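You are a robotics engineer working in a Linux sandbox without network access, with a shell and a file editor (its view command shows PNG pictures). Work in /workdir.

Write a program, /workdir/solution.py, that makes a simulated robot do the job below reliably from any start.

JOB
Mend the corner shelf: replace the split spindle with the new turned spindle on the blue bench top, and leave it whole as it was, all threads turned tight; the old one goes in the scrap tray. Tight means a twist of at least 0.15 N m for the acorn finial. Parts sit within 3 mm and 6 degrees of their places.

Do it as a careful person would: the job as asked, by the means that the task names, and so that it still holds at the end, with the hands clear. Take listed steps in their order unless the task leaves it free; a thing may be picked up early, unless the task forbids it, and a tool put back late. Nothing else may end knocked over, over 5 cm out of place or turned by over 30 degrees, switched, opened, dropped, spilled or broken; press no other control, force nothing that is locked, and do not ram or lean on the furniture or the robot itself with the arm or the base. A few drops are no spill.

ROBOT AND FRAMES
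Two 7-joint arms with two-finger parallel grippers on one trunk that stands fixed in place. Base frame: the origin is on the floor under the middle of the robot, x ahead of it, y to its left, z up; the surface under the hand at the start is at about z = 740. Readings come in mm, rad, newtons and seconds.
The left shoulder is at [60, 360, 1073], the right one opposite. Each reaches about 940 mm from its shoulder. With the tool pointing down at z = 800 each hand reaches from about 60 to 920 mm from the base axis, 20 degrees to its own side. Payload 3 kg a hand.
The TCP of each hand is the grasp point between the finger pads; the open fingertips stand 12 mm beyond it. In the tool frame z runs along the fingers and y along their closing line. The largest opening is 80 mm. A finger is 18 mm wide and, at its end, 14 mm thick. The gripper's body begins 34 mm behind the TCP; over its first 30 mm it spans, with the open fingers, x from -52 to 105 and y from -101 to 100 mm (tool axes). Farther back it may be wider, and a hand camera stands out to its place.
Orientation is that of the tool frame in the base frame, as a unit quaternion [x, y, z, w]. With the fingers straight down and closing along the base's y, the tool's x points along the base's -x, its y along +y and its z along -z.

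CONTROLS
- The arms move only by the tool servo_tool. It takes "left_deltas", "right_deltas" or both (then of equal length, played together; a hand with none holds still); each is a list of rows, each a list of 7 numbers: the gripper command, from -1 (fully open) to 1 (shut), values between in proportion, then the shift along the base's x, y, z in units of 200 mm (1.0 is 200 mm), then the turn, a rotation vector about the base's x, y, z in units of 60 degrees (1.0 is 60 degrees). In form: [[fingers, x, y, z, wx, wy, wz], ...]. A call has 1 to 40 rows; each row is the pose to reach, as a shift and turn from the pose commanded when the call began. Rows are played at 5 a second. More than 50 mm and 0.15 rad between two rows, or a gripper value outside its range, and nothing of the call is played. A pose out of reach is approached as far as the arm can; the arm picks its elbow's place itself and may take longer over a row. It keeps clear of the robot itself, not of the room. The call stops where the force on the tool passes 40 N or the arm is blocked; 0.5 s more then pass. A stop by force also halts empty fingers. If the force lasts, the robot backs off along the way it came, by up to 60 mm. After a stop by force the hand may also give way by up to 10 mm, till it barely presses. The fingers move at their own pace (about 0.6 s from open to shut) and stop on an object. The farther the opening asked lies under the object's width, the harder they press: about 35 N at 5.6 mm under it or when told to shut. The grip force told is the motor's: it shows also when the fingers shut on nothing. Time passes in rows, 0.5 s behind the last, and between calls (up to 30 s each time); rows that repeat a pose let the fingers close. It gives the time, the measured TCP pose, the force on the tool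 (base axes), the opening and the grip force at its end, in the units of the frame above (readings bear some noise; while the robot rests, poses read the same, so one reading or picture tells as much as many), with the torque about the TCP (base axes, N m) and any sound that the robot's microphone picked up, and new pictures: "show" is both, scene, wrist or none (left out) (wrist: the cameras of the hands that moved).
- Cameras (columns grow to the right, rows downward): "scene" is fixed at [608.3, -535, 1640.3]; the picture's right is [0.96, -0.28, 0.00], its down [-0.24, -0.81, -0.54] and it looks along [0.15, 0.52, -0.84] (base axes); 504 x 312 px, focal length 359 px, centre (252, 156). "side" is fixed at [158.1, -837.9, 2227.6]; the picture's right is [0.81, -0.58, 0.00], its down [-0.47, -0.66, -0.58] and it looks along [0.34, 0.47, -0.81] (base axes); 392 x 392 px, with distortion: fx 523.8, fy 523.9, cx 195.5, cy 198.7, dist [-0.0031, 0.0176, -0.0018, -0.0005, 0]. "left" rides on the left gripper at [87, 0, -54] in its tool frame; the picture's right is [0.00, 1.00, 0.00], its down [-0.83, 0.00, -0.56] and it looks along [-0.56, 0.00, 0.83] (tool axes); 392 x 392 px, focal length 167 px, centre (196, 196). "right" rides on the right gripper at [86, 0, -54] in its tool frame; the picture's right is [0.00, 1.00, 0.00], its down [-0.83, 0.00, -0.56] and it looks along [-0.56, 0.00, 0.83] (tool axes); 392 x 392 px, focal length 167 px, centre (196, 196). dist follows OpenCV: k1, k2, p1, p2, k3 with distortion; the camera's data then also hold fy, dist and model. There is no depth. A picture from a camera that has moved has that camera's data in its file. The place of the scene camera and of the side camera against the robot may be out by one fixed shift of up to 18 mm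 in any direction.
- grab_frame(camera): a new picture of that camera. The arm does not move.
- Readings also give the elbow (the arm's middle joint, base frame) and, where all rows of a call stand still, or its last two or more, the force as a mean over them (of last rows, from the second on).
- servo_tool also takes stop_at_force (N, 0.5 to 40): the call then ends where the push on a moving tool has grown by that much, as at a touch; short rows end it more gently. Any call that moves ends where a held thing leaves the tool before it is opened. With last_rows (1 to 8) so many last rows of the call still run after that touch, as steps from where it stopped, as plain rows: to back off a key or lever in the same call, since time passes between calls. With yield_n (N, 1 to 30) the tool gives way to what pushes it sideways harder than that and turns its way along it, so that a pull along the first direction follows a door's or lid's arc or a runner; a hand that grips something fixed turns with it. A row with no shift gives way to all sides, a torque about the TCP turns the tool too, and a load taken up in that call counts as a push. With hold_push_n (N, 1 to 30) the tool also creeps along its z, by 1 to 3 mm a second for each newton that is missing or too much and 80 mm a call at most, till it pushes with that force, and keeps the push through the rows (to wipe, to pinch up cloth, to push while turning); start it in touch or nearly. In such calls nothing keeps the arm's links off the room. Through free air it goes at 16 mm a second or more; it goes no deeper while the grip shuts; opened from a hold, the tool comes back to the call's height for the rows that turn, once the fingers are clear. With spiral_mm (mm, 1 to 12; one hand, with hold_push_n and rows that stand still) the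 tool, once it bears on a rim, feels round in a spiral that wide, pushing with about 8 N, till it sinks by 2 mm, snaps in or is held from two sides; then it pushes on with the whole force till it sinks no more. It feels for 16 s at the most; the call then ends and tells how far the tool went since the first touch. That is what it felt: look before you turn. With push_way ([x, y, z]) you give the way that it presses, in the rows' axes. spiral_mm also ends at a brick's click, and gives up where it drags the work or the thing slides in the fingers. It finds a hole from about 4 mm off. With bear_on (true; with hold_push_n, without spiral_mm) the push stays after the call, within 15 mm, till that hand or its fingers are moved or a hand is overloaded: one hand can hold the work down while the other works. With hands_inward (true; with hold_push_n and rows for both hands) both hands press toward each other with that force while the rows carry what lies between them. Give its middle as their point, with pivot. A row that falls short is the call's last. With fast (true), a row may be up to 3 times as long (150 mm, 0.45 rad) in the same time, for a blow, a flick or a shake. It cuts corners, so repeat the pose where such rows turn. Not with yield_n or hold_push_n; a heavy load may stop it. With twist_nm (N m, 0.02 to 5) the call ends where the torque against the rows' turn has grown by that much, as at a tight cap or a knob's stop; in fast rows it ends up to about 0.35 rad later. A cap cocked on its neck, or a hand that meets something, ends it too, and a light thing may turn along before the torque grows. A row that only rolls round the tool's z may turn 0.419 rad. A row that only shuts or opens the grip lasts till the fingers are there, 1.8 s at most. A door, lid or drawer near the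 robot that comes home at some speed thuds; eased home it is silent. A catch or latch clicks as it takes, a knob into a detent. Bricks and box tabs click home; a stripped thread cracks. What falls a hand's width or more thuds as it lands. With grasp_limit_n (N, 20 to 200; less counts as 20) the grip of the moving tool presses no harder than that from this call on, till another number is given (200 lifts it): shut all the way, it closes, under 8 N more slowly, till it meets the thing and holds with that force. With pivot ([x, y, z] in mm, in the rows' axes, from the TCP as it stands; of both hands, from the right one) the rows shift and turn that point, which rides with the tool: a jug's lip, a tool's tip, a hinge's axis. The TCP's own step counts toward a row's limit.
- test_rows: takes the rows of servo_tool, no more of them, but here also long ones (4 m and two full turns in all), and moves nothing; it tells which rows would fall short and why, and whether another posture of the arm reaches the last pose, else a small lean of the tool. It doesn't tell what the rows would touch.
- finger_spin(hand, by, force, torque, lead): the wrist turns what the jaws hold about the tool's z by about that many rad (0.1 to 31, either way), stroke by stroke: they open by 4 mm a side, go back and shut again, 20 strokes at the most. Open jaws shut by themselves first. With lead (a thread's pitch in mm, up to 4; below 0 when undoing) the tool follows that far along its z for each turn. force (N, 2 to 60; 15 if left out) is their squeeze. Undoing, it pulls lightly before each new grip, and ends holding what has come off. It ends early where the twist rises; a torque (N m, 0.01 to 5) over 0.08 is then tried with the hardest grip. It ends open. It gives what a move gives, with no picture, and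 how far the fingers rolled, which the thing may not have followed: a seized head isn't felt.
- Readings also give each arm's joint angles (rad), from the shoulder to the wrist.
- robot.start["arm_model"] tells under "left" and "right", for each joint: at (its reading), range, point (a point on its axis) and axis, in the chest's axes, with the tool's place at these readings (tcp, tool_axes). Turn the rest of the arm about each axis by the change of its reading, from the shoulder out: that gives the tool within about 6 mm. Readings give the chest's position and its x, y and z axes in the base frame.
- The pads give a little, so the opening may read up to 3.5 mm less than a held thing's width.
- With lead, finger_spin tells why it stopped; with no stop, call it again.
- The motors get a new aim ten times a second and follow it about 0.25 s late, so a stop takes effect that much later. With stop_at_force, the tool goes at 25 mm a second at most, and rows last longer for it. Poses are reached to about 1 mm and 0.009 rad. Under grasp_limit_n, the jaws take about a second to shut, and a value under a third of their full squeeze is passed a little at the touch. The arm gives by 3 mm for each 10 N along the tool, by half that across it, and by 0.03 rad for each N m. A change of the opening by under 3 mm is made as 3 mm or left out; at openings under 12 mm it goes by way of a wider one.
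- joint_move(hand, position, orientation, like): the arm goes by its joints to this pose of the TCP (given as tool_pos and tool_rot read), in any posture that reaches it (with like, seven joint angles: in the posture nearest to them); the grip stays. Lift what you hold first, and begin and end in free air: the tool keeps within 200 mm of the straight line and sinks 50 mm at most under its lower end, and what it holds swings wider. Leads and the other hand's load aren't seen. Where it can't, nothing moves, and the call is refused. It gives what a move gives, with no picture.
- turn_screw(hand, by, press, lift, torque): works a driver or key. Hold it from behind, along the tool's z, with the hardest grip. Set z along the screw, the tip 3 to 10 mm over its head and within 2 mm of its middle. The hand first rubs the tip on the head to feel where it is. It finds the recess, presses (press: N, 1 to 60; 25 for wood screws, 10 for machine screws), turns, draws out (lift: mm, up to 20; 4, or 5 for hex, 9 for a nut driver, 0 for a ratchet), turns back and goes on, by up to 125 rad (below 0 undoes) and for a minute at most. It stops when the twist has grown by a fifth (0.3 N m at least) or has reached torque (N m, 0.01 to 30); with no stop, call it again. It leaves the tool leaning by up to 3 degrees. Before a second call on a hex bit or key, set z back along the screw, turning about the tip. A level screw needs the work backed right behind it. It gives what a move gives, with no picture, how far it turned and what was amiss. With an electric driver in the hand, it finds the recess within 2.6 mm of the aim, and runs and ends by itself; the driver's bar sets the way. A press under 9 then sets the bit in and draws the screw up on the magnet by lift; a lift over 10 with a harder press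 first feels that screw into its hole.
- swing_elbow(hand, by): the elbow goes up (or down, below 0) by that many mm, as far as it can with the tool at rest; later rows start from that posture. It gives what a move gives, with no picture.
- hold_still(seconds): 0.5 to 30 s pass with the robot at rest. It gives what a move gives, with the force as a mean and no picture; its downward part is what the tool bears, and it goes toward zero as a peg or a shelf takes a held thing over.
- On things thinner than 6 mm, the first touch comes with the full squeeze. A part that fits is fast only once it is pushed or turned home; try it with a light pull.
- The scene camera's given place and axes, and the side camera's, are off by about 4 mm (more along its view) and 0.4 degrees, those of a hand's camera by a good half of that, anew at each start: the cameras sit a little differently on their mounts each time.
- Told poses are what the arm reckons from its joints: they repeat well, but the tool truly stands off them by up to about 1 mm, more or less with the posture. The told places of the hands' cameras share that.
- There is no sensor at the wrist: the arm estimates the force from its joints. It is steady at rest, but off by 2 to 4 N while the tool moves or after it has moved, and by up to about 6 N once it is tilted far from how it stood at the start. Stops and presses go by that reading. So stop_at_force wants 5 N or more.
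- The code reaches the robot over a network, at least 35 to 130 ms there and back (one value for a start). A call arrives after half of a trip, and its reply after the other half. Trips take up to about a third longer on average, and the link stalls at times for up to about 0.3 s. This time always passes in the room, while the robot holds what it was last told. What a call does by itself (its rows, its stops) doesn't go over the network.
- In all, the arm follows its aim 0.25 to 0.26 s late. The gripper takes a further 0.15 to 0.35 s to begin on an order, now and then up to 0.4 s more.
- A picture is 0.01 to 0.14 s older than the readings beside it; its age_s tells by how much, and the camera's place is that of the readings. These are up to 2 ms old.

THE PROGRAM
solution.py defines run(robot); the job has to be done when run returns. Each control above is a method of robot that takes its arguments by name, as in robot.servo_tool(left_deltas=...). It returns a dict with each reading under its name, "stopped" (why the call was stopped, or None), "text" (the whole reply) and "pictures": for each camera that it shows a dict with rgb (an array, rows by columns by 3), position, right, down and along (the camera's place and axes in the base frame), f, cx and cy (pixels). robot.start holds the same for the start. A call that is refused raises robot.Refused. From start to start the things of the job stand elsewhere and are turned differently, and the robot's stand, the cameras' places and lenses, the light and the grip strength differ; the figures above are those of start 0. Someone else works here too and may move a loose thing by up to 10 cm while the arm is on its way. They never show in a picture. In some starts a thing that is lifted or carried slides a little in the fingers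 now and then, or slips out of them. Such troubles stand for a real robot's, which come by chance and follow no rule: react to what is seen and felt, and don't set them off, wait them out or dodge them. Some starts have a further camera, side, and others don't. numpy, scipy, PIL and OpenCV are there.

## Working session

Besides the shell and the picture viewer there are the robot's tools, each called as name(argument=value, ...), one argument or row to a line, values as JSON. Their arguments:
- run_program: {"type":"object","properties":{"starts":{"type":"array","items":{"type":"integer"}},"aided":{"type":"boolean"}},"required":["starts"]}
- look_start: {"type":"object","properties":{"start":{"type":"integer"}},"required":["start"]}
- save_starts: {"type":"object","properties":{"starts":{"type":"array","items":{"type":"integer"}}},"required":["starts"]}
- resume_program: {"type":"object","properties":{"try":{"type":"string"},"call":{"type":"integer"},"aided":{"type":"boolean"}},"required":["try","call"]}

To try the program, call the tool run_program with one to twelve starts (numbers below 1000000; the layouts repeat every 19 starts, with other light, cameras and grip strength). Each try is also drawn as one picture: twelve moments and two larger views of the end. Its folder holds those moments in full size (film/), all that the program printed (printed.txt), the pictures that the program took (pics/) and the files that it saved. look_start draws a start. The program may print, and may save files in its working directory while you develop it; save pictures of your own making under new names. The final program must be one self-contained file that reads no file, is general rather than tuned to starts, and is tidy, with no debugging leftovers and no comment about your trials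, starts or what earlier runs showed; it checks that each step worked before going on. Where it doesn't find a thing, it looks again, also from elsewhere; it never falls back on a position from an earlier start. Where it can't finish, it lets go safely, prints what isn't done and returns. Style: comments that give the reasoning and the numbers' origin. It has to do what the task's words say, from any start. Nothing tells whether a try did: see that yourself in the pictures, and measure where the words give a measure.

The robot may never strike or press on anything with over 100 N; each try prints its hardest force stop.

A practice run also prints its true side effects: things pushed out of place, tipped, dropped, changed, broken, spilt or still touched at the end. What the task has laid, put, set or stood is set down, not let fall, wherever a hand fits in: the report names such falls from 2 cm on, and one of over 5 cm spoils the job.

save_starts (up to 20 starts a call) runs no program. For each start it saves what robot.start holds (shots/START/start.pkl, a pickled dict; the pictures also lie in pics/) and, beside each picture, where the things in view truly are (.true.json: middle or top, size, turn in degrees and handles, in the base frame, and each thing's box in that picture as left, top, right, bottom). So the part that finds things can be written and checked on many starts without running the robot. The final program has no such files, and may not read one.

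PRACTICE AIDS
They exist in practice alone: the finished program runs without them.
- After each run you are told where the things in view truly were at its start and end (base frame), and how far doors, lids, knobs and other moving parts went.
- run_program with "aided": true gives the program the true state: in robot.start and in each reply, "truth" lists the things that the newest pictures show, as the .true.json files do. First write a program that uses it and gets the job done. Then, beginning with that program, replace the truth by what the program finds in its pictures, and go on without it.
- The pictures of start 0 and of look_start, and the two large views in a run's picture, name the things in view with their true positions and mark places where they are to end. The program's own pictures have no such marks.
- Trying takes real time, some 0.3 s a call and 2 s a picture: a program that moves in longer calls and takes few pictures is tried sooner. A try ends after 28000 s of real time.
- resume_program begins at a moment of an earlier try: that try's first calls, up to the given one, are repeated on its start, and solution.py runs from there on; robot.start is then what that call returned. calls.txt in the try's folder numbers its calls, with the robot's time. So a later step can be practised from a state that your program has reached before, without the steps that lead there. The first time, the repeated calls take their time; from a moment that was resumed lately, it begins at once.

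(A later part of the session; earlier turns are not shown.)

```bash
cd /workdir && ./build.sh && wc -l src/*.py mend.py && cat src/a_models.py src/b_vision.py
```

```text
   198 src/a_models.py
   343 src/b_vision.py
   211 src/c_hand.py
   777 src/d_job.py
  1529 mend.py
  3058 total
"""Mend the corner shelf: swap its split spindle for the new one.

The spindles are caught between the board and two rails, which three acorn
finials clamp on the posts' studs. So the finials and the rails come off and
wait on the bench, the spindles change places, and all goes back in reverse.
The right hand does all of it. Things are found by matching measured shapes to
its camera's pictures, afresh before every grasp and every fitting. A part that
slips out of the fingers is hunted for, stood up again and taken anew.

Lengths are in mm and angles in rad. A pose is a 4 x 4 matrix.
"""
import itertools
from functools import partial

import cv2
import numpy as np
from numpy.linalg import inv
from scipy.ndimage import map_coordinates, maximum_filter1d
from scipy.optimize import least_squares
from scipy.spatial import cKDTree
from scipy.spatial.transform import Rotation

# ---------------------------------------------------------------- the things
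# Sizes are measured on close-up pictures. The shelf's frame lies on the bench
# under the corner post, x along the lower rail and y along the upper one.
BENCH = 740.0
SPAN = 197.0                # from post to post
BOARD_TOP = 20.0
RAIL_SEAT = 80.0            # the posts' shoulders
RAIL_TOP = 98.0
STUD_TOP = 105.0
TENON = 8.0                 # length of a spindle's round end
POSTS = [(0.0, SPAN), (0.0, 0.0), (SPAN, 0.0)]
SOCKETS = [(SPAN * k / 4, 0.0) for k in (1, 2, 3)] + [(0.0, SPAN * k / 4) for k in (1, 2, 3)]

RING = 20                   # points round a circle
NO_POINTS = np.zeros((0, 3))

# What a surface looks like; NOTHING is the bench, OTHER any thing but the one looked for.
NOTHING, DARK, STEEL, WOOD, PALE, RED, OTHER, HIDDEN = range(8)


class Failed(Exception):
    """A step did not work out."""


class NoRoom(Failed):
    """The hand can't get to where it is needed."""


def pose(x=0.0, y=0.0, z=0.0, yaw=0.0, pitch=0.0, roll=0.0):
    result = np.eye(4)
    result[:3, :3] = Rotation.from_euler("ZYX", [yaw, pitch, roll]).as_matrix()
    result[:3, 3] = x, y, z
    return result


def moved(frame, points):
    return np.asarray(points, float) @ frame[:3, :3].T + frame[:3, 3]


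def raised(frame, height):
    return pose(z=height) @ frame


def gap(a, b):
    return np.linalg.norm(a[:3, 3] - b[:3, 3])


def twist(a, b):
    return Rotation.from_matrix(a[:3, :3] @ b[:3, :3].T).magnitude()


def yaw_of(frame):
    return np.arctan2(-frame[0, 1], frame[1, 1])


def heading(vector):
    return np.arctan2(vector[1], vector[0])


def unit(vectors):
    return vectors / (np.linalg.norm(vectors, axis=-1, keepdims=True) + 1e-9)


def wrapped(angle):
    return (angle + np.pi) % (2 * np.pi) - np.pi


def prism(look, corners, low, high):
    """A convex piece: its look, and points some 10 mm apart along its edges."""
    corners = np.array(corners, float)
    rim = np.vstack([np.linspace(a, b, int(np.linalg.norm(b - a) / 10) + 1, endpoint=False)
                     for a, b in zip(corners, np.roll(corners, -1, axis=0))])
    return look, np.array([(x, y, z) for z in (low, high) for x, y in rim])


def box(look, x0, x1, half_width, low, high):
    return prism(look, [(x0, -half_width), (x1, -half_width), (x1, half_width), (x0, half_width)], low, high)


def turned(look, *sections):
    """The convex pieces of a lathe-turned thing; a section lists (height, radius)."""
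    angles = np.linspace(0, 2 * np.pi, RING, endpoint=False)
    return [(look, np.array([(r * np.cos(a), r * np.sin(a), z) for z, r in section for a in angles]))
            for section in sections]


def placed(shape, frame):
    return [(look, moved(frame, points)) for look, points in shape]


def drilled(x0, x1, low, high, x):
    """A length of rail with a stud hole at x."""
    return [box(WOOD, x0, x1, 12, low, high)] + placed(HOLE, pose(x, 0, high)) + placed(HOLE, pose(x, 0, low, 0, np.pi))


FINIAL = turned(DARK, [(0, 10.2), (2.5, 10.2), (7.5, 7.7)], [(7.5, 7.7), (13.5, 12.6), (25, 12.6), (38, 1.7)])
SPINDLE = turned(WOOD, [(0, 2.5), (1.5, 4), (8, 4)], [(8, 7), (12, 7), (16, 5)],
                 [(16, 5), (30, 7.5), (46, 7.5), (60, 5)],
                 [(60, 5), (64, 7), (68, 7)], [(68, 4), (74.5, 4), (76, 2.5)])
POST = (turned(WOOD, [(20, 11), (29, 11), (34, 8)], [(34, 8), (50, 11), (66, 8)], [(66, 8), (71, 11), (80, 11)])
        + turned(STEEL, [(RAIL_SEAT, 3), (89, 3)], [(89, 3), (RAIL_TOP, 3)], [(RAIL_TOP, 3), (STUD_TOP, 3)]))
ARC = [(240 * np.cos(a) - 18, 240 * np.sin(a) - 18) for a in np.linspace(0, np.pi / 2, 40)]
BOARD = [prism(WOOD, [(-18, -18)] + ARC, 0, BOARD_TOP)] + [p for xy in POSTS for p in placed(POST, pose(*xy))]
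BOARD_FACE = [(x - 18, y - 18, BOARD_TOP) for x in range(0, 240, 12) for y in range(0, 240, 12) if np.hypot(x, y) < 240]
# What a finial and a spindle are aimed at, in the frames of their seats.
STUD = turned(STEEL, [(0, 3), (6, 3), (7, 2)])
SOCKET = turned(DARK, [(TENON, 4.2)])
# A rail's frame lies on its underside, midway between its stud holes, with the half lap at -x.
HOLE = turned(DARK, [(0, 3.6)])
MORTISES = [p for k in (-1, 0, 1) for p in placed(turned(DARK, [(0, 4.2)]), pose(SPAN * k / 4, pitch=np.pi))]
LOWER_RAIL = drilled(-86.5, 114.5, 0, 18, SPAN / 2) + drilled(-110.5, -86.5, 0, 9, -SPAN / 2) + MORTISES
UPPER_RAIL = drilled(-86.5, 114.5, 0, 18, SPAN / 2) + drilled(-110.5, -86.5, 9, 18, -SPAN / 2) + MORTISES
# The block that holds the new spindle, about that spindle.
BLOCK = [box(PALE, -35, 85, 25, 0, 19)]
BLOCK_HOLES = [pose(z=11), pose(50, z=11)]
TRAY = [box(RED, -75, 75, 55, 0, 35)]


class Thing:
    """Something on the bench, or else on a base: another thing or the hand. Its place is told from there."""

    def __init__(self, name, shape, base=None, place=None):
        self.name, self.shape, self.base, self.place, self.lost = name, shape, base, place, False

    @property
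    def pose(self):
        return self.base.pose @ self.place if self.base else self.place

    @property
    def root(self):
        return self.base if isinstance(self.base, Thing) else self


class Part(Thing):
    """A thing that gets carried.

    The fingers take it hold mm over its foot, where it is width mm thick. Its spine is a frame
    in its middle with x along it, from foot to head; lying, it is taken neck mm along that. Its core
    is a rounded box that outlines it roughly: half the length, width and height, and the rounding.
    """

    def __init__(self, name, shape, shelf, seat):
        super().__init__(name, shape, shelf, seat)
        self.seat, self.fitted = seat, True

    def lose(self, how):
        self.base, self.place, self.lost, self.fitted = None, self.pose, True, False
        return Failed(f"the {self.name} {how}")


class Finial(Part):
    hold, width, spine, neck, core = 19.5, 25, pose(z=19, pitch=-np.pi / 2), 0, (6.5, 0, 0, 12)


class Spindle(Part):
    hold, width, spine, neck, core = 56, 15, pose(z=38, pitch=-np.pi / 2), 10, (26, 0, 0, 7)


class Rail(Part):
    hold, width, spine, neck, core = 16, 24, pose(2, 0, 9, np.pi), 77, (112, 12, 9, 0)


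def pieces_of(things):
    return [piece for thing in things if thing.root.place is not None and not thing.lost
            for piece in placed(thing.shape, thing.pose)]


def points_of(pieces):
    return np.vstack([NO_POINTS] + [points for _, points in pieces])


def middle(pieces):
    points = points_of(pieces)
    return (points.min(0) + points.max(0))[:2] / 2


# -------------------------------------------------------------------- seeing
def ramp(value, low, high):
    return np.clip((value - low) / (high - low), 0, 1)


def spaced(corners, gap):
    """Points gap apart round a polygon, and the side that each lies on."""
    loop = np.vstack([corners, corners[:1]])
    along = np.r_[0, np.cumsum(np.linalg.norm(np.diff(loop, axis=0), axis=1))]
    marks = np.arange(gap / 2, along[-1], gap)
    return np.column_stack([np.interp(marks, along, c) for c in loop.T]), np.searchsorted(along, marks) - 1


class Picture:
    """A hand camera's picture, with its geometry and its colours sorted."""

    def __init__(self, shot, tool, opening, mount):
        self.rgb = shot["rgb"].astype(np.float32)
        self.position = np.array(shot["position"], float)
        self.axes = np.array([shot["right"], shot["down"], shot["along"]], float)
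        self.focal, self.centre = shot["f"], np.array([shot["cx"], shot["cy"]]) - 0.5
        self.tool, self.mount = tool, mount
        # Colour ratios don't change with shadows; the constant tames the grain in the dark.
        red, green, blue = cv2.GaussianBlur(self.rgb, (0, 0), 0.6).transpose(2, 0, 1)
        self.warmth = (red - blue) / (red + blue + 12)
        self.redness = (red - green) / (red + green + 12)
        self.light = np.log(red + green + blue + 30)
        # The bench is blue to grey (warmth under 0.05), wood 0.15 to 0.5. The tray's redness is over 0.26,
        # and its green is as low as its blue, while wood's green lies about midway to its red.
        cool = 1 - ramp(self.warmth, 0.05, 0.12)
        self.red = ramp(self.redness, 0.22, 0.3) * ramp((red - green) / np.maximum(red - blue, 5), 0.7, 0.8)
        self.wood = (1 - cool) * (1 - self.red)
        fingers = [[(x, side * (opening / 2 + y), z) for x in (-10, 10)
                    for y, z in ((2, 12), (15, 12), (30, -36), (2, -45), (30, -45))] for side in (-1, 1)]
        palm = [(x, y, z) for x, z in ((25, -34), (25, -52)) for y in (-100, 100)]
        body = [(HIDDEN, np.array(points)) for points in fingers + [palm]]
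        self.hidden = cv2.dilate(self.draw(placed(body, tool)), np.ones((11, 11), np.uint8)) > 0
        # Paper is at least half as bright again as the bench, or as bright as the camera can show.
        usual = np.median(self.light[~self.hidden & (cool >= cool[~self.hidden].max() / 2)])
        self.paper = cool * np.maximum(ramp(self.light - usual, 0.36, 0.46), ramp(green, 240, 250))
        self.bench = cool - self.paper

    def seen_from(self, points, mount=None):
        """Points in the camera's axes; mount is the camera's small shift and turn off its told place."""
        mount = self.mount if mount is None else mount
        local = (points - self.position) @ self.axes.T
        return local + mount[:3] + np.cross(mount[3:], local)

    def project(self, points, mount=None):
        local = self.seen_from(points, mount)
        return self.centre + self.focal * local[..., :2] / np.maximum(local[..., 2:], 1.0)

    def outlines(self, pieces):
        """Each piece's look and outline, back to front: the camera is above, so higher pieces hide lower ones."""
        def order(piece):
            look, points = piece
            return round(points[:, 2].min()), look, -np.linalg.norm(points.mean(0) - self.position)
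        for look, points in sorted(pieces, key=order):
            if len(points) == RING and np.linalg.det(points[:3] - self.position) > 0:
                continue                # a hole in a face that is turned away
            points = points[self.seen_from(points)[:, 2] > 12]
            if len(points) > 2:
                yield look, points[cv2.convexHull(self.project(points).astype(np.float32), returnPoints=False)[:, 0]]

    def draw(self, pieces):
        """What each pixel should look like."""
        looks = np.zeros(self.rgb.shape[:2], np.uint8)
        for look, outline in self.outlines(pieces):
            cv2.fillConvexPoly(looks, np.round(self.project(outline) * 16).astype(np.int32), look, shift=4)
        return looks

    @staticmethod
    def read(image, pixels, order=1, outside=0):
        return map_coordinates(image, [pixels[..., 1], pixels[..., 0]], order=order, cval=outside)

    def pick(self, image, local):
        """A quicker read, at points in the camera's axes."""
        pixels = (self.centre + 0.5 + self.focal * local[..., :2] / np.maximum(local[..., 2:], 1.0)).astype(int)
        return image[pixels[..., 1].clip(0, image.shape[0] - 1), pixels[..., 0].clip(0, image.shape[1] - 1)]

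    def strange_edges(self, known):
        """The edges that known pieces don't explain: at most 1 long, at twice the angle of their normals."""
        slopes = [cv2.Sobel(image, -1, 1, 0) / 4 + 1j * cv2.Sobel(image, -1, 0, 1) / 4
                  for image in (self.warmth, self.redness, 0.3 * self.light)]
        edges = sum(slope ** 2 for slope in slopes)
        edges /= np.abs(edges) + 0.07 ** 2
        explained = np.pad(self.hidden[2:-2, 2:-2], 2, constant_values=True).astype(np.uint8)
        for _, outline in self.outlines(known):
            cv2.polylines(explained, [np.round(self.project(outline) * 16).astype(np.int32)], True, 1, 4, shift=4)
        # Only the board has room for a fallen part on it.
        explained |= self.draw([piece for piece in known if len(piece[1]) != len(BOARD[0][1])])
        return np.dstack([edges.real, edges.imag]).astype(np.float32) * (explained == 0)[..., None]

    def from_above(self, image, xs, ys, z, unseen=0.0):
        """An image spread on the level z, indexed by x and y."""
        grid = np.stack(np.meshgrid(xs, ys, [z], indexing="ij"), axis=-1)[:, :, 0]
        return self.read(np.where(self.hidden, np.float32(unseen), image), self.project(grid), outside=unseen)

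    def edges(self, pieces, others, reach):
        """Look for the pieces' outlines within reach pixels of where they are expected.

        Gives outline points, their outward normals in the picture, the pixels where
        the edge was found, and whether it was distinct there.
        """
        looks = self.draw(pieces + [(max(look, OTHER), points) for look, points in others])
        looks[self.hidden] = HIDDEN
        points, normals, kinds = [NO_POINTS], [np.zeros((0, 2))], []
        for look, outline in self.outlines(pieces):
            marks, sides = spaced(outline, np.clip(np.ptp(outline, axis=0).max() / 20, 0.4, 2.5))
            side = (self.project(np.roll(outline, -1, axis=0)) - self.project(outline))[sides]
            points.append(marks)
            normals.append(side[:, ::-1] * [1, -1] / (np.linalg.norm(side, axis=1, keepdims=True) + 1e-9))
            kinds += [look] * len(marks)
        points, normals, kinds = np.vstack(points), np.vstack(normals), np.array(kinds)
        pixels = self.project(points)
        deep, inner, outer, beyond, far = (self.read(looks, pixels + step * normals, 0, HIDDEN)
                                           for step in (-3, -1, 1.5, 3.5, reach))
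        usable = ((inner == kinds) & (outer != kinds) & (outer == beyond) & (deep != HIDDEN) & (far != HIDDEN)
                  & (kinds != STEEL) & (np.isin(outer, (NOTHING, PALE, OTHER)) | (outer == WOOD) & (kinds == DARK)))
        points, normals, kinds, pixels, outer = (a[usable] for a in (points, normals, kinds, pixels, outer))

        # Across an edge, the measure that tells the two sides apart falls by 0.1 or more within 2 pixels.
        steps = np.arange(-reach - 1, reach + 1.01, 0.25)
        lines = pixels[:, None] + steps[:, None] * normals[:, None]
        profiles = np.array([self.read(image, lines) for image in (self.warmth, self.redness, self.light)])
        (warmer, redder, lighter), steps = profiles[..., :-8] - profiles[..., 8:], steps[4:-4]
        # Against another thing, either side may be the lighter or the warmer one.
        fall = np.select([test[:, None] for test in (outer != NOTHING, kinds == DARK, kinds == RED)],
                         [np.sqrt(warmer ** 2 + redder ** 2 + (0.3 * lighter) ** 2), np.hypot(warmer, 0.15 * lighter),
                          redder], warmer)
        peaks = np.where(fall == maximum_filter1d(fall, 9), np.minimum(fall, 0.25), 0)
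        best = np.argmax(peaks * (1 - 0.5 * (steps / reach) ** 2), axis=1)
        distinct = (fall[np.arange(len(best)), best] > 0.07) & (np.abs(steps[best]) < reach)
        found = pixels + steps[best][:, None] * normals

        # Ratios favour the brighter side, so the edge is then set where the two sides' light mixes
        # half and half. The usual gamma of 2.2 turns a pixel's value into light.
        lines = found[:, None] + np.linspace(-2.4, 2.4, 17)[:, None] * normals[:, None]
        colours = np.stack([self.read(self.rgb[..., c], lines) for c in range(3)], axis=-1) ** 2.2
        contrast = colours[:, :3].mean(1) - colours[:, -3:].mean(1)
        share = np.einsum("nsc,nc->ns", colours - colours[:, -3:].mean(1, keepdims=True), contrast)
        share = np.clip(share / ((contrast ** 2).sum(1, keepdims=True) + 1e-6), 0, 1)
        found += np.clip(4.8 * (share.mean(1) - 0.5), -1.4, 1.4)[:, None] * normals
        return points, normals, found, distinct


def nudge(change):
    result = np.eye(4)
    result[:3, :3] = Rotation.from_rotvec(change[3:]).as_matrix()
    result[:3, 3] = change[:3]
    return result


# How far a fit may expect to shift and turn something, along and about x, y and z.
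ON_BENCH = np.array([8, 8, 0, 0, 0, 0.1])
ANYHOW = np.array([4, 4, 4, 0.15, 0.15, 0.15])
MOUNT_ERROR = np.array([2.5, 2.5, 3.5, 0.005, 0.005, 0.005])    # from the robot's data sheet


def fit(shape, start, pictures, others=(), freedom=ON_BENCH, axes=None, calibrate=False, reaches=(8, 5, 3, 2.5)):
    """Move a shape till its outlines lie on the pictures' edges.

    Gives its pose and the share of its outline that then matches. With calibrate, the
    camera's place on the hand is corrected as well, which needs views from all round.
    """
    frame = np.eye(4) if axes is None else axes.copy()
    if axes is None:
        frame[:3, 3] = start[:3, 3]
    rest = inv(frame) @ start
    values, match = np.zeros(12 if calibrate else 6), 0.0

    def where(v):
        return frame @ nudge(v[:6] * freedom) @ rest

    def misses(v, sightings):
        now, mount = where(v), v[6:] * MOUNT_ERROR if calibrate else None
        return np.concatenate([((picture.project(moved(now, points), mount) - found) * normals).sum(1)
                               for picture, points, normals, found in sightings])

    for reach in reaches:
        now, sightings, expected = where(values), [], 0
        for picture in pictures:
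            points, normals, found, distinct = picture.edges(placed(shape, now), list(others), reach)
            sightings.append((picture, moved(inv(now), points[distinct]), normals[distinct], found[distinct]))
            expected += len(points)
        if expected < 12:
            return start, 0.0
        values = least_squares(lambda v: np.r_[misses(v, sightings), np.repeat(v, 25) / 5], values,
                               loss="cauchy", f_scale=reach / 5, max_nfev=15).x
        if calibrate:
            pictures[0].mount[:] = values[6:] * MOUNT_ERROR
        match = np.sum(np.abs(misses(values, sightings)) < 1.2) / expected
    return where(values), match


def pinpoint(piece, picture):
    """The level shift that sets a stud on a grey spot in the wood, or a socket on a dark one; none if no spot shows.

    The shelf's outline alone can be 4 mm out, where a side in deep shadow is lost against the bench.
    """
    for look, outline in picture.outlines([piece]):
        image = picture.warmth if look == STEEL else 0.3 * picture.light
        shifts = np.mgrid[-7:7:0.2, -7:7:0.2, 0:1].reshape(3, -1).T
        rim = spaced(outline, 1)[0]
        core, inner, outer = (picture.read(image, picture.project(rim + grown * (rim - rim.mean(0)) + shifts[:, None]))
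                              for grown in (-0.7, -0.25, 0.35))
        best = np.argmax((2 * outer - inner - core).mean(1))
        if np.percentile(outer[best], 25) - core[best].mean() > 0.06:
            return pose(*shifts[best])
    return pose()


def search(shape, picture, centre, others, radius=330, step=4.0):
    """Find a shape on the bench within radius of centre. Gives what fit gives.

    The likely places are those where its colour fills it and bare bench surrounds it;
    the outline decides between them.
    """
    chance = np.random.default_rng(0)
    sizes = np.array([np.linalg.norm(np.ptp(points, axis=0)) ** 1.5 for _, points in shape])
    inside = np.array([points.mean(0) + np.sqrt(chance.uniform(0.1, 0.9)) * (chance.choice(points) - points.mean(0))
                       for _, points in (shape[k] for k in chance.choice(len(shape), 240, p=sizes / sizes.sum()))])
    corners = points_of(shape)
    plan = np.vstack([corners[:, :2] + 8 * np.array([np.cos(a), np.sin(a)]) for a in np.arange(8) * np.pi / 4])
    loop = cv2.convexHull(plan.astype(np.float32))[:, 0]
    around = np.pad(spaced(loop, cv2.arcLength(loop, True) / 50)[0], ((0, 0), (0, 1)))

    pad = int(np.linalg.norm(plan, axis=1).max() / step) + 2
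    count = 2 * int(radius / step) + 1
    xs, ys = (c + step * (np.arange(count + 2 * pad) - count // 2 - pad) for c in centre[:2])
    taken = cv2.dilate(picture.draw(others), np.ones((3, 3), np.uint8)) > 0
    own = {RED: picture.red, PALE: picture.wood + picture.paper}.get(shape[0][0], picture.wood)
    own = np.where(taken, np.float32(0.3), own)
    levels = np.round(inside[:, 2] / 5).astype(int)
    layers = {k: picture.from_above(own, xs, ys, BENCH + 5 * k, 0.5) for k in set(levels)}
    # The bench shows beside a thing's foot on its near side, and beside its top on the far side.
    bench = np.where(taken, np.float32(0.7), picture.bench + picture.paper / 2)
    heights = BENCH + np.linspace(0, corners[:, 2].max(), 4)
    bare = np.max([picture.from_above(bench, xs, ys, z, 0.6) for z in heights], axis=0)
    tests = [(inside, [layers[k] for k in levels]), (around, [bare] * len(around))]
    finds = []
    for yaw in np.radians(np.arange(0, 360, 5)):
        score = 1.0
        for points, layers in tests:
            cells = np.round(moved(pose(yaw=yaw), points)[:, :2] / step).astype(int) + pad
            score = score * sum(layer[i:i + count, j:j + count] for layer, (i, j) in zip(layers, cells)) / len(cells)
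        i, j = np.unravel_index(score.argmax(), score.shape)
        finds.append((score[i, j], pose(xs[i + pad], ys[j + pad], BENCH, yaw)))
    tried = []
    for score, start in sorted(finds, key=lambda find: -find[0]):
        if score > 0.4 and len(tried) < 6 and all(twist(start, other) > 0.3 for other, _, _, _ in tried):
            tried.append((start, score, *fit(shape, start, [picture], others, reaches=(8, 8, 5, 3, 2.5))))
    return max(tried, key=lambda t: t[1] * t[3])[2:] if tried else (None, 0.0)


def rough_scorer(core, pictures, others, ground):
    """A function that rates many spines at once (rows of x, y, z, yaw, pitch, roll).

    A core scores where it is wood-coloured and its outline runs along edges that no known thing explains.
    """
    length, width, height, rounding = core
    count = 3 + int(length / 12)
    angles = np.radians(np.r_[[0] * count, [180] * count, 45, 90, 135, 225, 270, 315])[:, None, None]
    stations = length * np.r_[np.tile(np.linspace(-0.95, 0.95, count), 2), 1, 1, 1, -1, -1, -1][:, None, None]
    maps = [picture.strange_edges(others) for picture in pictures]

    def rate(spines, blur):
        turns, total = Rotation.from_euler("ZYX", spines[:, 3:]).as_matrix(), 0
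        for picture, edges in zip(pictures, maps):
            along, side, up = np.einsum("ij,njk->kni", picture.axes, turns)
            centres = picture.seen_from(spines[:, :3])
            across = unit(np.cross(along, centres))
            normals = np.cos(angles) * across + np.sin(angles) * np.cross(unit(centres), across)
            out = rounding + width * np.abs((normals * side).sum(2)) + height * np.abs((normals * up).sum(2))
            axis = centres + stations * along
            found = picture.pick(cv2.GaussianBlur(edges, (0, 0), blur), axis + out[..., None] * normals)
            x, y, _ = normals.transpose(2, 0, 1)
            agreement = (found[..., 0] * (x * x - y * y) + found[..., 1] * 2 * x * y) / (x * x + y * y)
            total = total + (agreement * picture.pick(picture.wood, axis)).mean(0)
        ends = spines[:, :3] + np.array([-length, 0, length])[:, None, None] * turns[:, :, 0]
        return total * (ends[..., 2] - rounding - height > ground(ends) - 4).all(0)
    return rate


def hunt(part, pictures, centre, radius, others, ground, likely):
    """Find a part at a likely pose, or lying anyhow within radius of centre. Gives what fit gives."""
    chance, count = np.random.default_rng(0), 200000
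    length, width, height, rounding = part.core
    pitch = np.choose(chance.choice(3, count, p=(0.6, 0.15, 0.25)), (0, -np.pi / 2, chance.normal(0, 0.2, count)))
    roll = chance.choice((0, np.pi / 2), count)
    spots = centre + chance.uniform(-radius, radius, (count, 2))
    floor = np.maximum(ground(spots), BENCH + chance.uniform(-STUD_TOP, STUD_TOP, count))
    z = floor + rounding + length * np.abs(np.sin(pitch)) + np.cos(pitch) * np.where(roll, width, height)
    spines = np.column_stack([spots, z, chance.uniform(0, np.pi, count), pitch, roll])
    rate = rough_scorer(part.core, pictures, others, ground)
    scores = np.concatenate([rate(batch, 2) for batch in np.split(spines, 40)])
    # The best guesses climb by random steps, on ever sharper edges.
    for keep, blur in ((2000, 2), (800, 1), (300, 0.5)):
        spines = spines[np.argsort(-scores)]
        _, firsts = np.unique(np.round(spines[:, :3] / (4 + length / 8)), axis=0, return_index=True)
        spines = spines[np.sort(firsts)[:keep]]
        keep = len(spines)
        scores = rate(spines, blur)
        for _ in range(60):
            steps = chance.normal(size=(keep, 6)) * chance.uniform(0.2, 1, (keep, 1)) * blur
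            trials = spines + steps * [2, 2, 2, 2 / length, 2 / length, 0.1]
            lengthwise = Rotation.from_euler("ZYX", spines[:, 3:]).apply([length / 10, 0, 0])
            trials[:, :3] += lengthwise * chance.normal(size=(keep, 1))
            better = rate(trials, blur)
            spines[better > scores] = trials[better > scores]
            scores = np.maximum(scores, better)
    guesses = []
    for spine in (pose(*spines[k]) for k in np.argsort(-scores) if scores[k] > 0.6 * scores.max()):
        if len(guesses) < 4 and sum(gap(spine, other) < 8 + length for other in guesses) < 2:
            guesses.append(spine)
    # The core looks the same from either end and either way up; the true outline doesn't.
    starts = [guess @ pose(yaw=yaw, roll=roll) @ inv(part.spine)
              for guess in guesses for yaw in (0, np.pi) for roll in ((0, np.pi) if width else (0,))]
    finds = []
    for start in starts + likely:
        place, match = fit(part.shape, start, pictures, others, ANYHOW, start @ part.spine, reaches=(4, 3, 3, 2.5))
        points = points_of(placed(part.shape, place))
        finds.append((place, match * (points[:, 2] > ground(points) - 4).all()))
    return max(finds, key=lambda find: find[1])


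def blemish(picture, spindle, others):
    """How much colour a spindle's belly loses along a line with sound wood on both sides; 0 if it isn't in view.

    A split is pale and black, and gives over 0.1. Grain and shadows give under 0.05.
    """
    towards = picture.position - spindle[:3, 3]
    angles = heading(towards) + np.linspace(-1, 1, 17)
    points = spindle[:3, 3] + [[(7 * np.cos(a), 7 * np.sin(a), z) for a in angles] for z in range(24, 53, 2)]
    pixels = picture.project(points)
    covered = picture.read((picture.hidden | (picture.draw(others) > 0)).astype(np.uint8), pixels, 0, 1).any(1)
    if covered.mean() > 0.4 or np.hypot(*towards[:2]) < 0.5 * towards[2]:
        return 0.0
    warmth = picture.read(picture.warmth, pixels[~covered])
    left, right = (np.maximum.accumulate(warmth[:, ::way], axis=1)[:, ::way] for way in (1, -1))
    return (np.minimum(left, right) - warmth).max(1).mean()
```

```bash
cd /workdir && cat src/c_hand.py
```

```text
# -------------------------------------------------------------------- moving
ROLL_ROW = 0.415            # a row that only rolls may turn 0.419
STROKE = 5.39               # 13 such rows; the wrist's whole range is 5.72
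PLAY = 22                   # how much wider than a thing the fingers open for it


def tool_pose(point, yaw, lean=0.0):
    """Fingers down, the camera looking along yaw; a lean above 0 lowers the camera's side."""
    return pose(*point, yaw, np.pi - lean)


class Hand:
    """One arm. Every move is asked for from the measured pose, so repeating it corrects it."""

    def __init__(self, robot, side):
        self.robot, self.side, self.reply = robot, side, robot.start
        mirror = 1 if side == "right" else -1
        self.shoulder = np.array([60, -360 * mirror, 1073.0])
        self.mid_roll = 0.785 * mirror      # the yaw off the arm's direction with the wrist mid-range
        self.mount = np.zeros(6)
        self.opening = 80.0
        self.load = None

    def reading(self, name):
        return self.reply[f"{self.side}_{name}"]

    @property
    def pose(self):
        result = pose(*self.reading("tool_pos"))
        result[:3, :3] = Rotation.from_quat(self.reading("tool_rot")).as_matrix()
        return result

    def look(self):
        shot = self.robot.grab_frame(camera=self.side)["pictures"][self.side]
        return Picture(shot, self.pose, self.reading("grip_width"), self.mount)

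    def polar(self, tool):
        """Distance, bearing, height, wrist roll and lean: paths straight in these stay within reach."""
        x, y, _ = tool[:3, 3] - self.shoulder
        bearing = np.arctan2(y, x)
        return np.array([np.hypot(x, y), bearing, tool[2, 3], wrapped(yaw_of(tool) - bearing - self.mid_roll),
                         np.arctan2(-tool[2, 0], -tool[2, 2])])

    def from_polar(self, distance, bearing, z, roll, lean):
        x, y = self.shoulder[:2] + distance * np.array([np.cos(bearing), np.sin(bearing)])
        return tool_pose((x, y, z), bearing + self.mid_roll + roll, lean)

    def nearest(self, tool):
        """The nearest pose in easy reach, for looking."""
        far = np.sqrt(760 ** 2 - (tool[2, 3] + 210 - self.shoulder[2]) ** 2)
        return self.from_polar(*np.clip(self.polar(tool), [350, -2, 0, -2.6, -1], [far, 2, 2000, 2.6, 1]))

    def stretch(self, tool):
        """From shoulder to wrist, 719 mm at most. By the arm's model, the wrist is 207 mm behind the TCP, 88 mm off."""
        x, y, z = moved(inv(tool), self.shoulder)
        return np.hypot(np.hypot(x, y) - 88, z + 207)

    def within(self, tool, stretch):
        """The pose, drawn in towards the shoulder till it takes no more than that stretch."""
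        for _ in range(3):
            tool = self.from_polar(*self.polar(tool) - [max(0, self.stretch(tool) - stretch), 0, 0, 0, 0])
        return tool

    def spare_reach(self, tool):
        """How far a pose is from the arm's limits; a hundredth of a radian of roll counts as 1 mm."""
        _, _, _, roll, lean = self.polar(tool)
        folded = np.hypot(*(moved(tool, (0, 0, -207)) - self.shoulder)[:2])
        return min(708 - self.stretch(tool), folded - 310, 100 * (2.8 - roll), 100 * (roll + 2.8 - 1.8 * max(lean, 0)))

    def call(self, control, **arguments):
        self.reply = getattr(self.robot, control)(**arguments)
        stopped = self.reply["stopped"] or ""
        if self.load and ("left the tool" in stopped or self.reading("grip_width") < 5):
            raise self.unload().lose("slipped out of the fingers")
        return stopped

    def play(self, rows, **options):
        """Play rows of (opening, shift, turn); tells whether they were stopped."""
        deltas = [[1 - opening / 40, *(np.array(shift) / 200).tolist(), *(np.array(turn) / np.radians(60)).tolist()]
                  for opening, shift, turn in rows]
        self.opening = rows[-1][0]
        return self.call("servo_tool", **{f"{self.side}_deltas": deltas}, **options)

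    def fingers(self, opening, squeeze=200):
        self.play([(opening, (0, 0, 0), (0, 0, 0))], grasp_limit_n=squeeze)

    def move(self, target, step):
        """Head for a pose, step mm to a row, for at most half a turn."""
        now = self.pose
        start, end = self.polar(now), self.polar(target)
        change = end - start
        length = np.linalg.norm(change[:3] * [1, max(start[0], end[0]), 1])
        count = int(max(length / step, (abs(change[1] + change[3]) + abs(change[4])) / 0.135)) + 1
        limit = max(700, self.stretch(now), self.stretch(target))
        for count in itertools.count(count):
            path = [self.within(self.from_polar(*p), limit) for p in np.linspace(start, end, count + 1)[1:]] + [target]
            if max(map(gap, [now] + path, path)) < 48:
                break
        if self.play([(self.opening, (p - now)[:3, 3], Rotation.from_matrix((p @ inv(now))[:3, :3]).as_rotvec())
                      for p in path[:22]]):
            raise Failed(f"the {self.side} hand was stopped on its way to {np.round(target[:3, 3])}")

    def go(self, target, step=40.0):
        """Go to a pose through what should be free air."""
        for _ in range(6):
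            if gap(self.pose, target) < 2.5 and twist(self.pose, target) < 0.03:
                return
            self.move(target, step)
        raise Failed(f"the {self.side} hand can't get to {np.round(target[:3, 3])}")

    def retire(self):
        """Go to rest by the joints, which unwinds them; coming from straight ahead keeps the elbow in."""
        for x, z in ((540, 1140), (370, 1200)):
            if self.call("joint_move", hand=self.side, position=[x, self.shoulder[1], z], orientation=[0, 1, 0, 0],
                         like=[0, -0.5, 0, 2.3, 0, 1.2, 0]):
                raise Failed(f"the {self.side} arm can't get to its rest")

    def settle(self, target):
        """Close the last millimetre, which the joints' friction leaves."""
        for _ in range(3):
            if np.hypot(*(self.pose - target)[:2, 3]) > 0.3 or twist(self.pose, target) > 0.005:
                self.move(target, 5)

    def feel_down(self, z, step=5.0, tries=4):
        """Sink to a height or till something is touched; gives the height reached.

        The force reading wanders by a few newtons, so a stop counts only if another try gets no deeper.
        """
        for _ in range(tries):
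            before = self.pose[2, 3]
            count = min(39, int(abs(before - z) / step) + 1)
            rows = [(self.opening, (0, 0, dz), (0, 0, 0)) for dz in np.linspace(0, z - before, count + 1)[1:]]
            stopped = self.play(rows, stop_at_force=6)
            if not stopped or self.pose[2, 3] < z + 4 or before - self.pose[2, 3] < 1:
                break
        return self.pose[2, 3]

    def wiggle(self):
        """Circle and swivel, so that each hole that is up to 3 mm off passes over its pin.

        Sinking by 4 mm meanwhile presses with 13 N at most, as the arm gives by 3 mm for 10 N.
        """
        shares = np.linspace(0, 1, 41)[1:]
        sizes, angles = np.sin(np.pi * shares), 10 * np.pi * shares
        rows = [(0, (3 * size * np.cos(a), 3 * size * np.sin(a), -4 * share), (0, 0, 0.015 * size * np.sin(0.45 * a)))
                for share, size, a in zip(shares, sizes, angles)]
        self.play(rows, stop_at_force=25)

    def roll_to_end(self, way):
        """Wind the wrist back so that a whole stroke is free; way is 1 for anticlockwise from above."""
        by = self.reading("joint angles")[6] * np.sign(self.mid_roll) + self.mid_roll - way * STROKE / 2
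        turns = np.linspace(0, by, int(abs(by) / ROLL_ROW) + 2)[1:]
        self.play([(self.opening, (0, 0, 0), (0, 0, turn)) for turn in turns])

    def stroke(self, way, squeeze, keep=False):
        """Grip, turn by a stroke while following the 1 mm thread, and unless keep, let go and wind back."""
        rise = way * STROKE / (2 * np.pi)
        shares = np.linspace(0, 1, 14)
        rows = [(0, (0, 0, rise * s), (0, 0, way * STROKE * s)) for s in [*shares, 1]]
        if not keep:
            rows += [(36, (0, 0, rise), (0, 0, way * STROKE * s)) for s in shares[::-1]]
        if self.play(rows, grasp_limit_n=squeeze):
            raise Failed("a finial can't be turned")

    def grip(self, least, most):
        """Shut the fingers; tells whether they hold something that thick. The pads give by up to 3.5 mm."""
        opening = self.opening
        self.fingers(0)
        if least - 4 < self.reading("grip_width") < most + 2:
            return True
        self.fingers(max(opening, least + 10))
        return False

    def take(self, part):
        """Grip a part and count it as the load. The jaws square and centre it."""
        spine = inv(self.pose) @ part.pose @ part.spine
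        along, side, up = spine[:3, :3].T
        if isinstance(part, Rail):
            face, least = (side, 24) if abs(side[1]) > abs(up[1]) else (up, 18)
        else:
            face, least = unit([0, 1, 0] - along[1] * along), part.width
        # A fallen part may be caught askew, by a thin place or by its ends.
        if not (self.grip(least, least) if part.base else self.grip(9, 76)):
            raise part.lose("isn't between the fingers")
        pivot = pose(*spine[:3, 3] - (spine[:3, 3] @ along) * along)
        square = np.cross(face * np.sign(face[1]), (0, 1, 0)) * (self.reading("grip_width") < least + 2)
        square = unit(square) * np.arcsin(min(1, np.linalg.norm(square)))
        part.place = pivot @ nudge(np.r_[0, -pivot[1, 3], 0, square]) @ inv(pivot) @ spine @ inv(part.spine)
        self.load, part.base, part.fitted = part, self, False

    def unload(self):
        part, self.load = self.load, None
        part.base, part.place = None, part.pose
        return part

    def let_go(self):
        if self.load:
            self.unload()
        self.fingers(min(80, self.reading("grip_width") + PLAY))


def clearance(tool, opening, points):
    """The least distance between points and the hand, as boxes measured on the other hand's pictures of it."""
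    inner, outer = opening / 2, opening / 2 + 19
    boxes = np.array([[(-10, inner, -36), (10, outer, 12)], [(-10, -outer, -36), (10, -inner, 12)],     # fingers
                      [(-21, -102, -60), (21, 102, -36)], [(-32, -102, -150), (32, 102, -60)],          # palm
                      [(-54, -17, -100), (106, 17, -45)], [(-50, -50, -260), (50, 50, -100)]])          # camera, wrist
    local = moved(inv(tool), points)[:, None]
    return np.linalg.norm(np.maximum(0, np.maximum(boxes[:, 0] - local, local - boxes[:, 1])), axis=2).min(initial=100)
```

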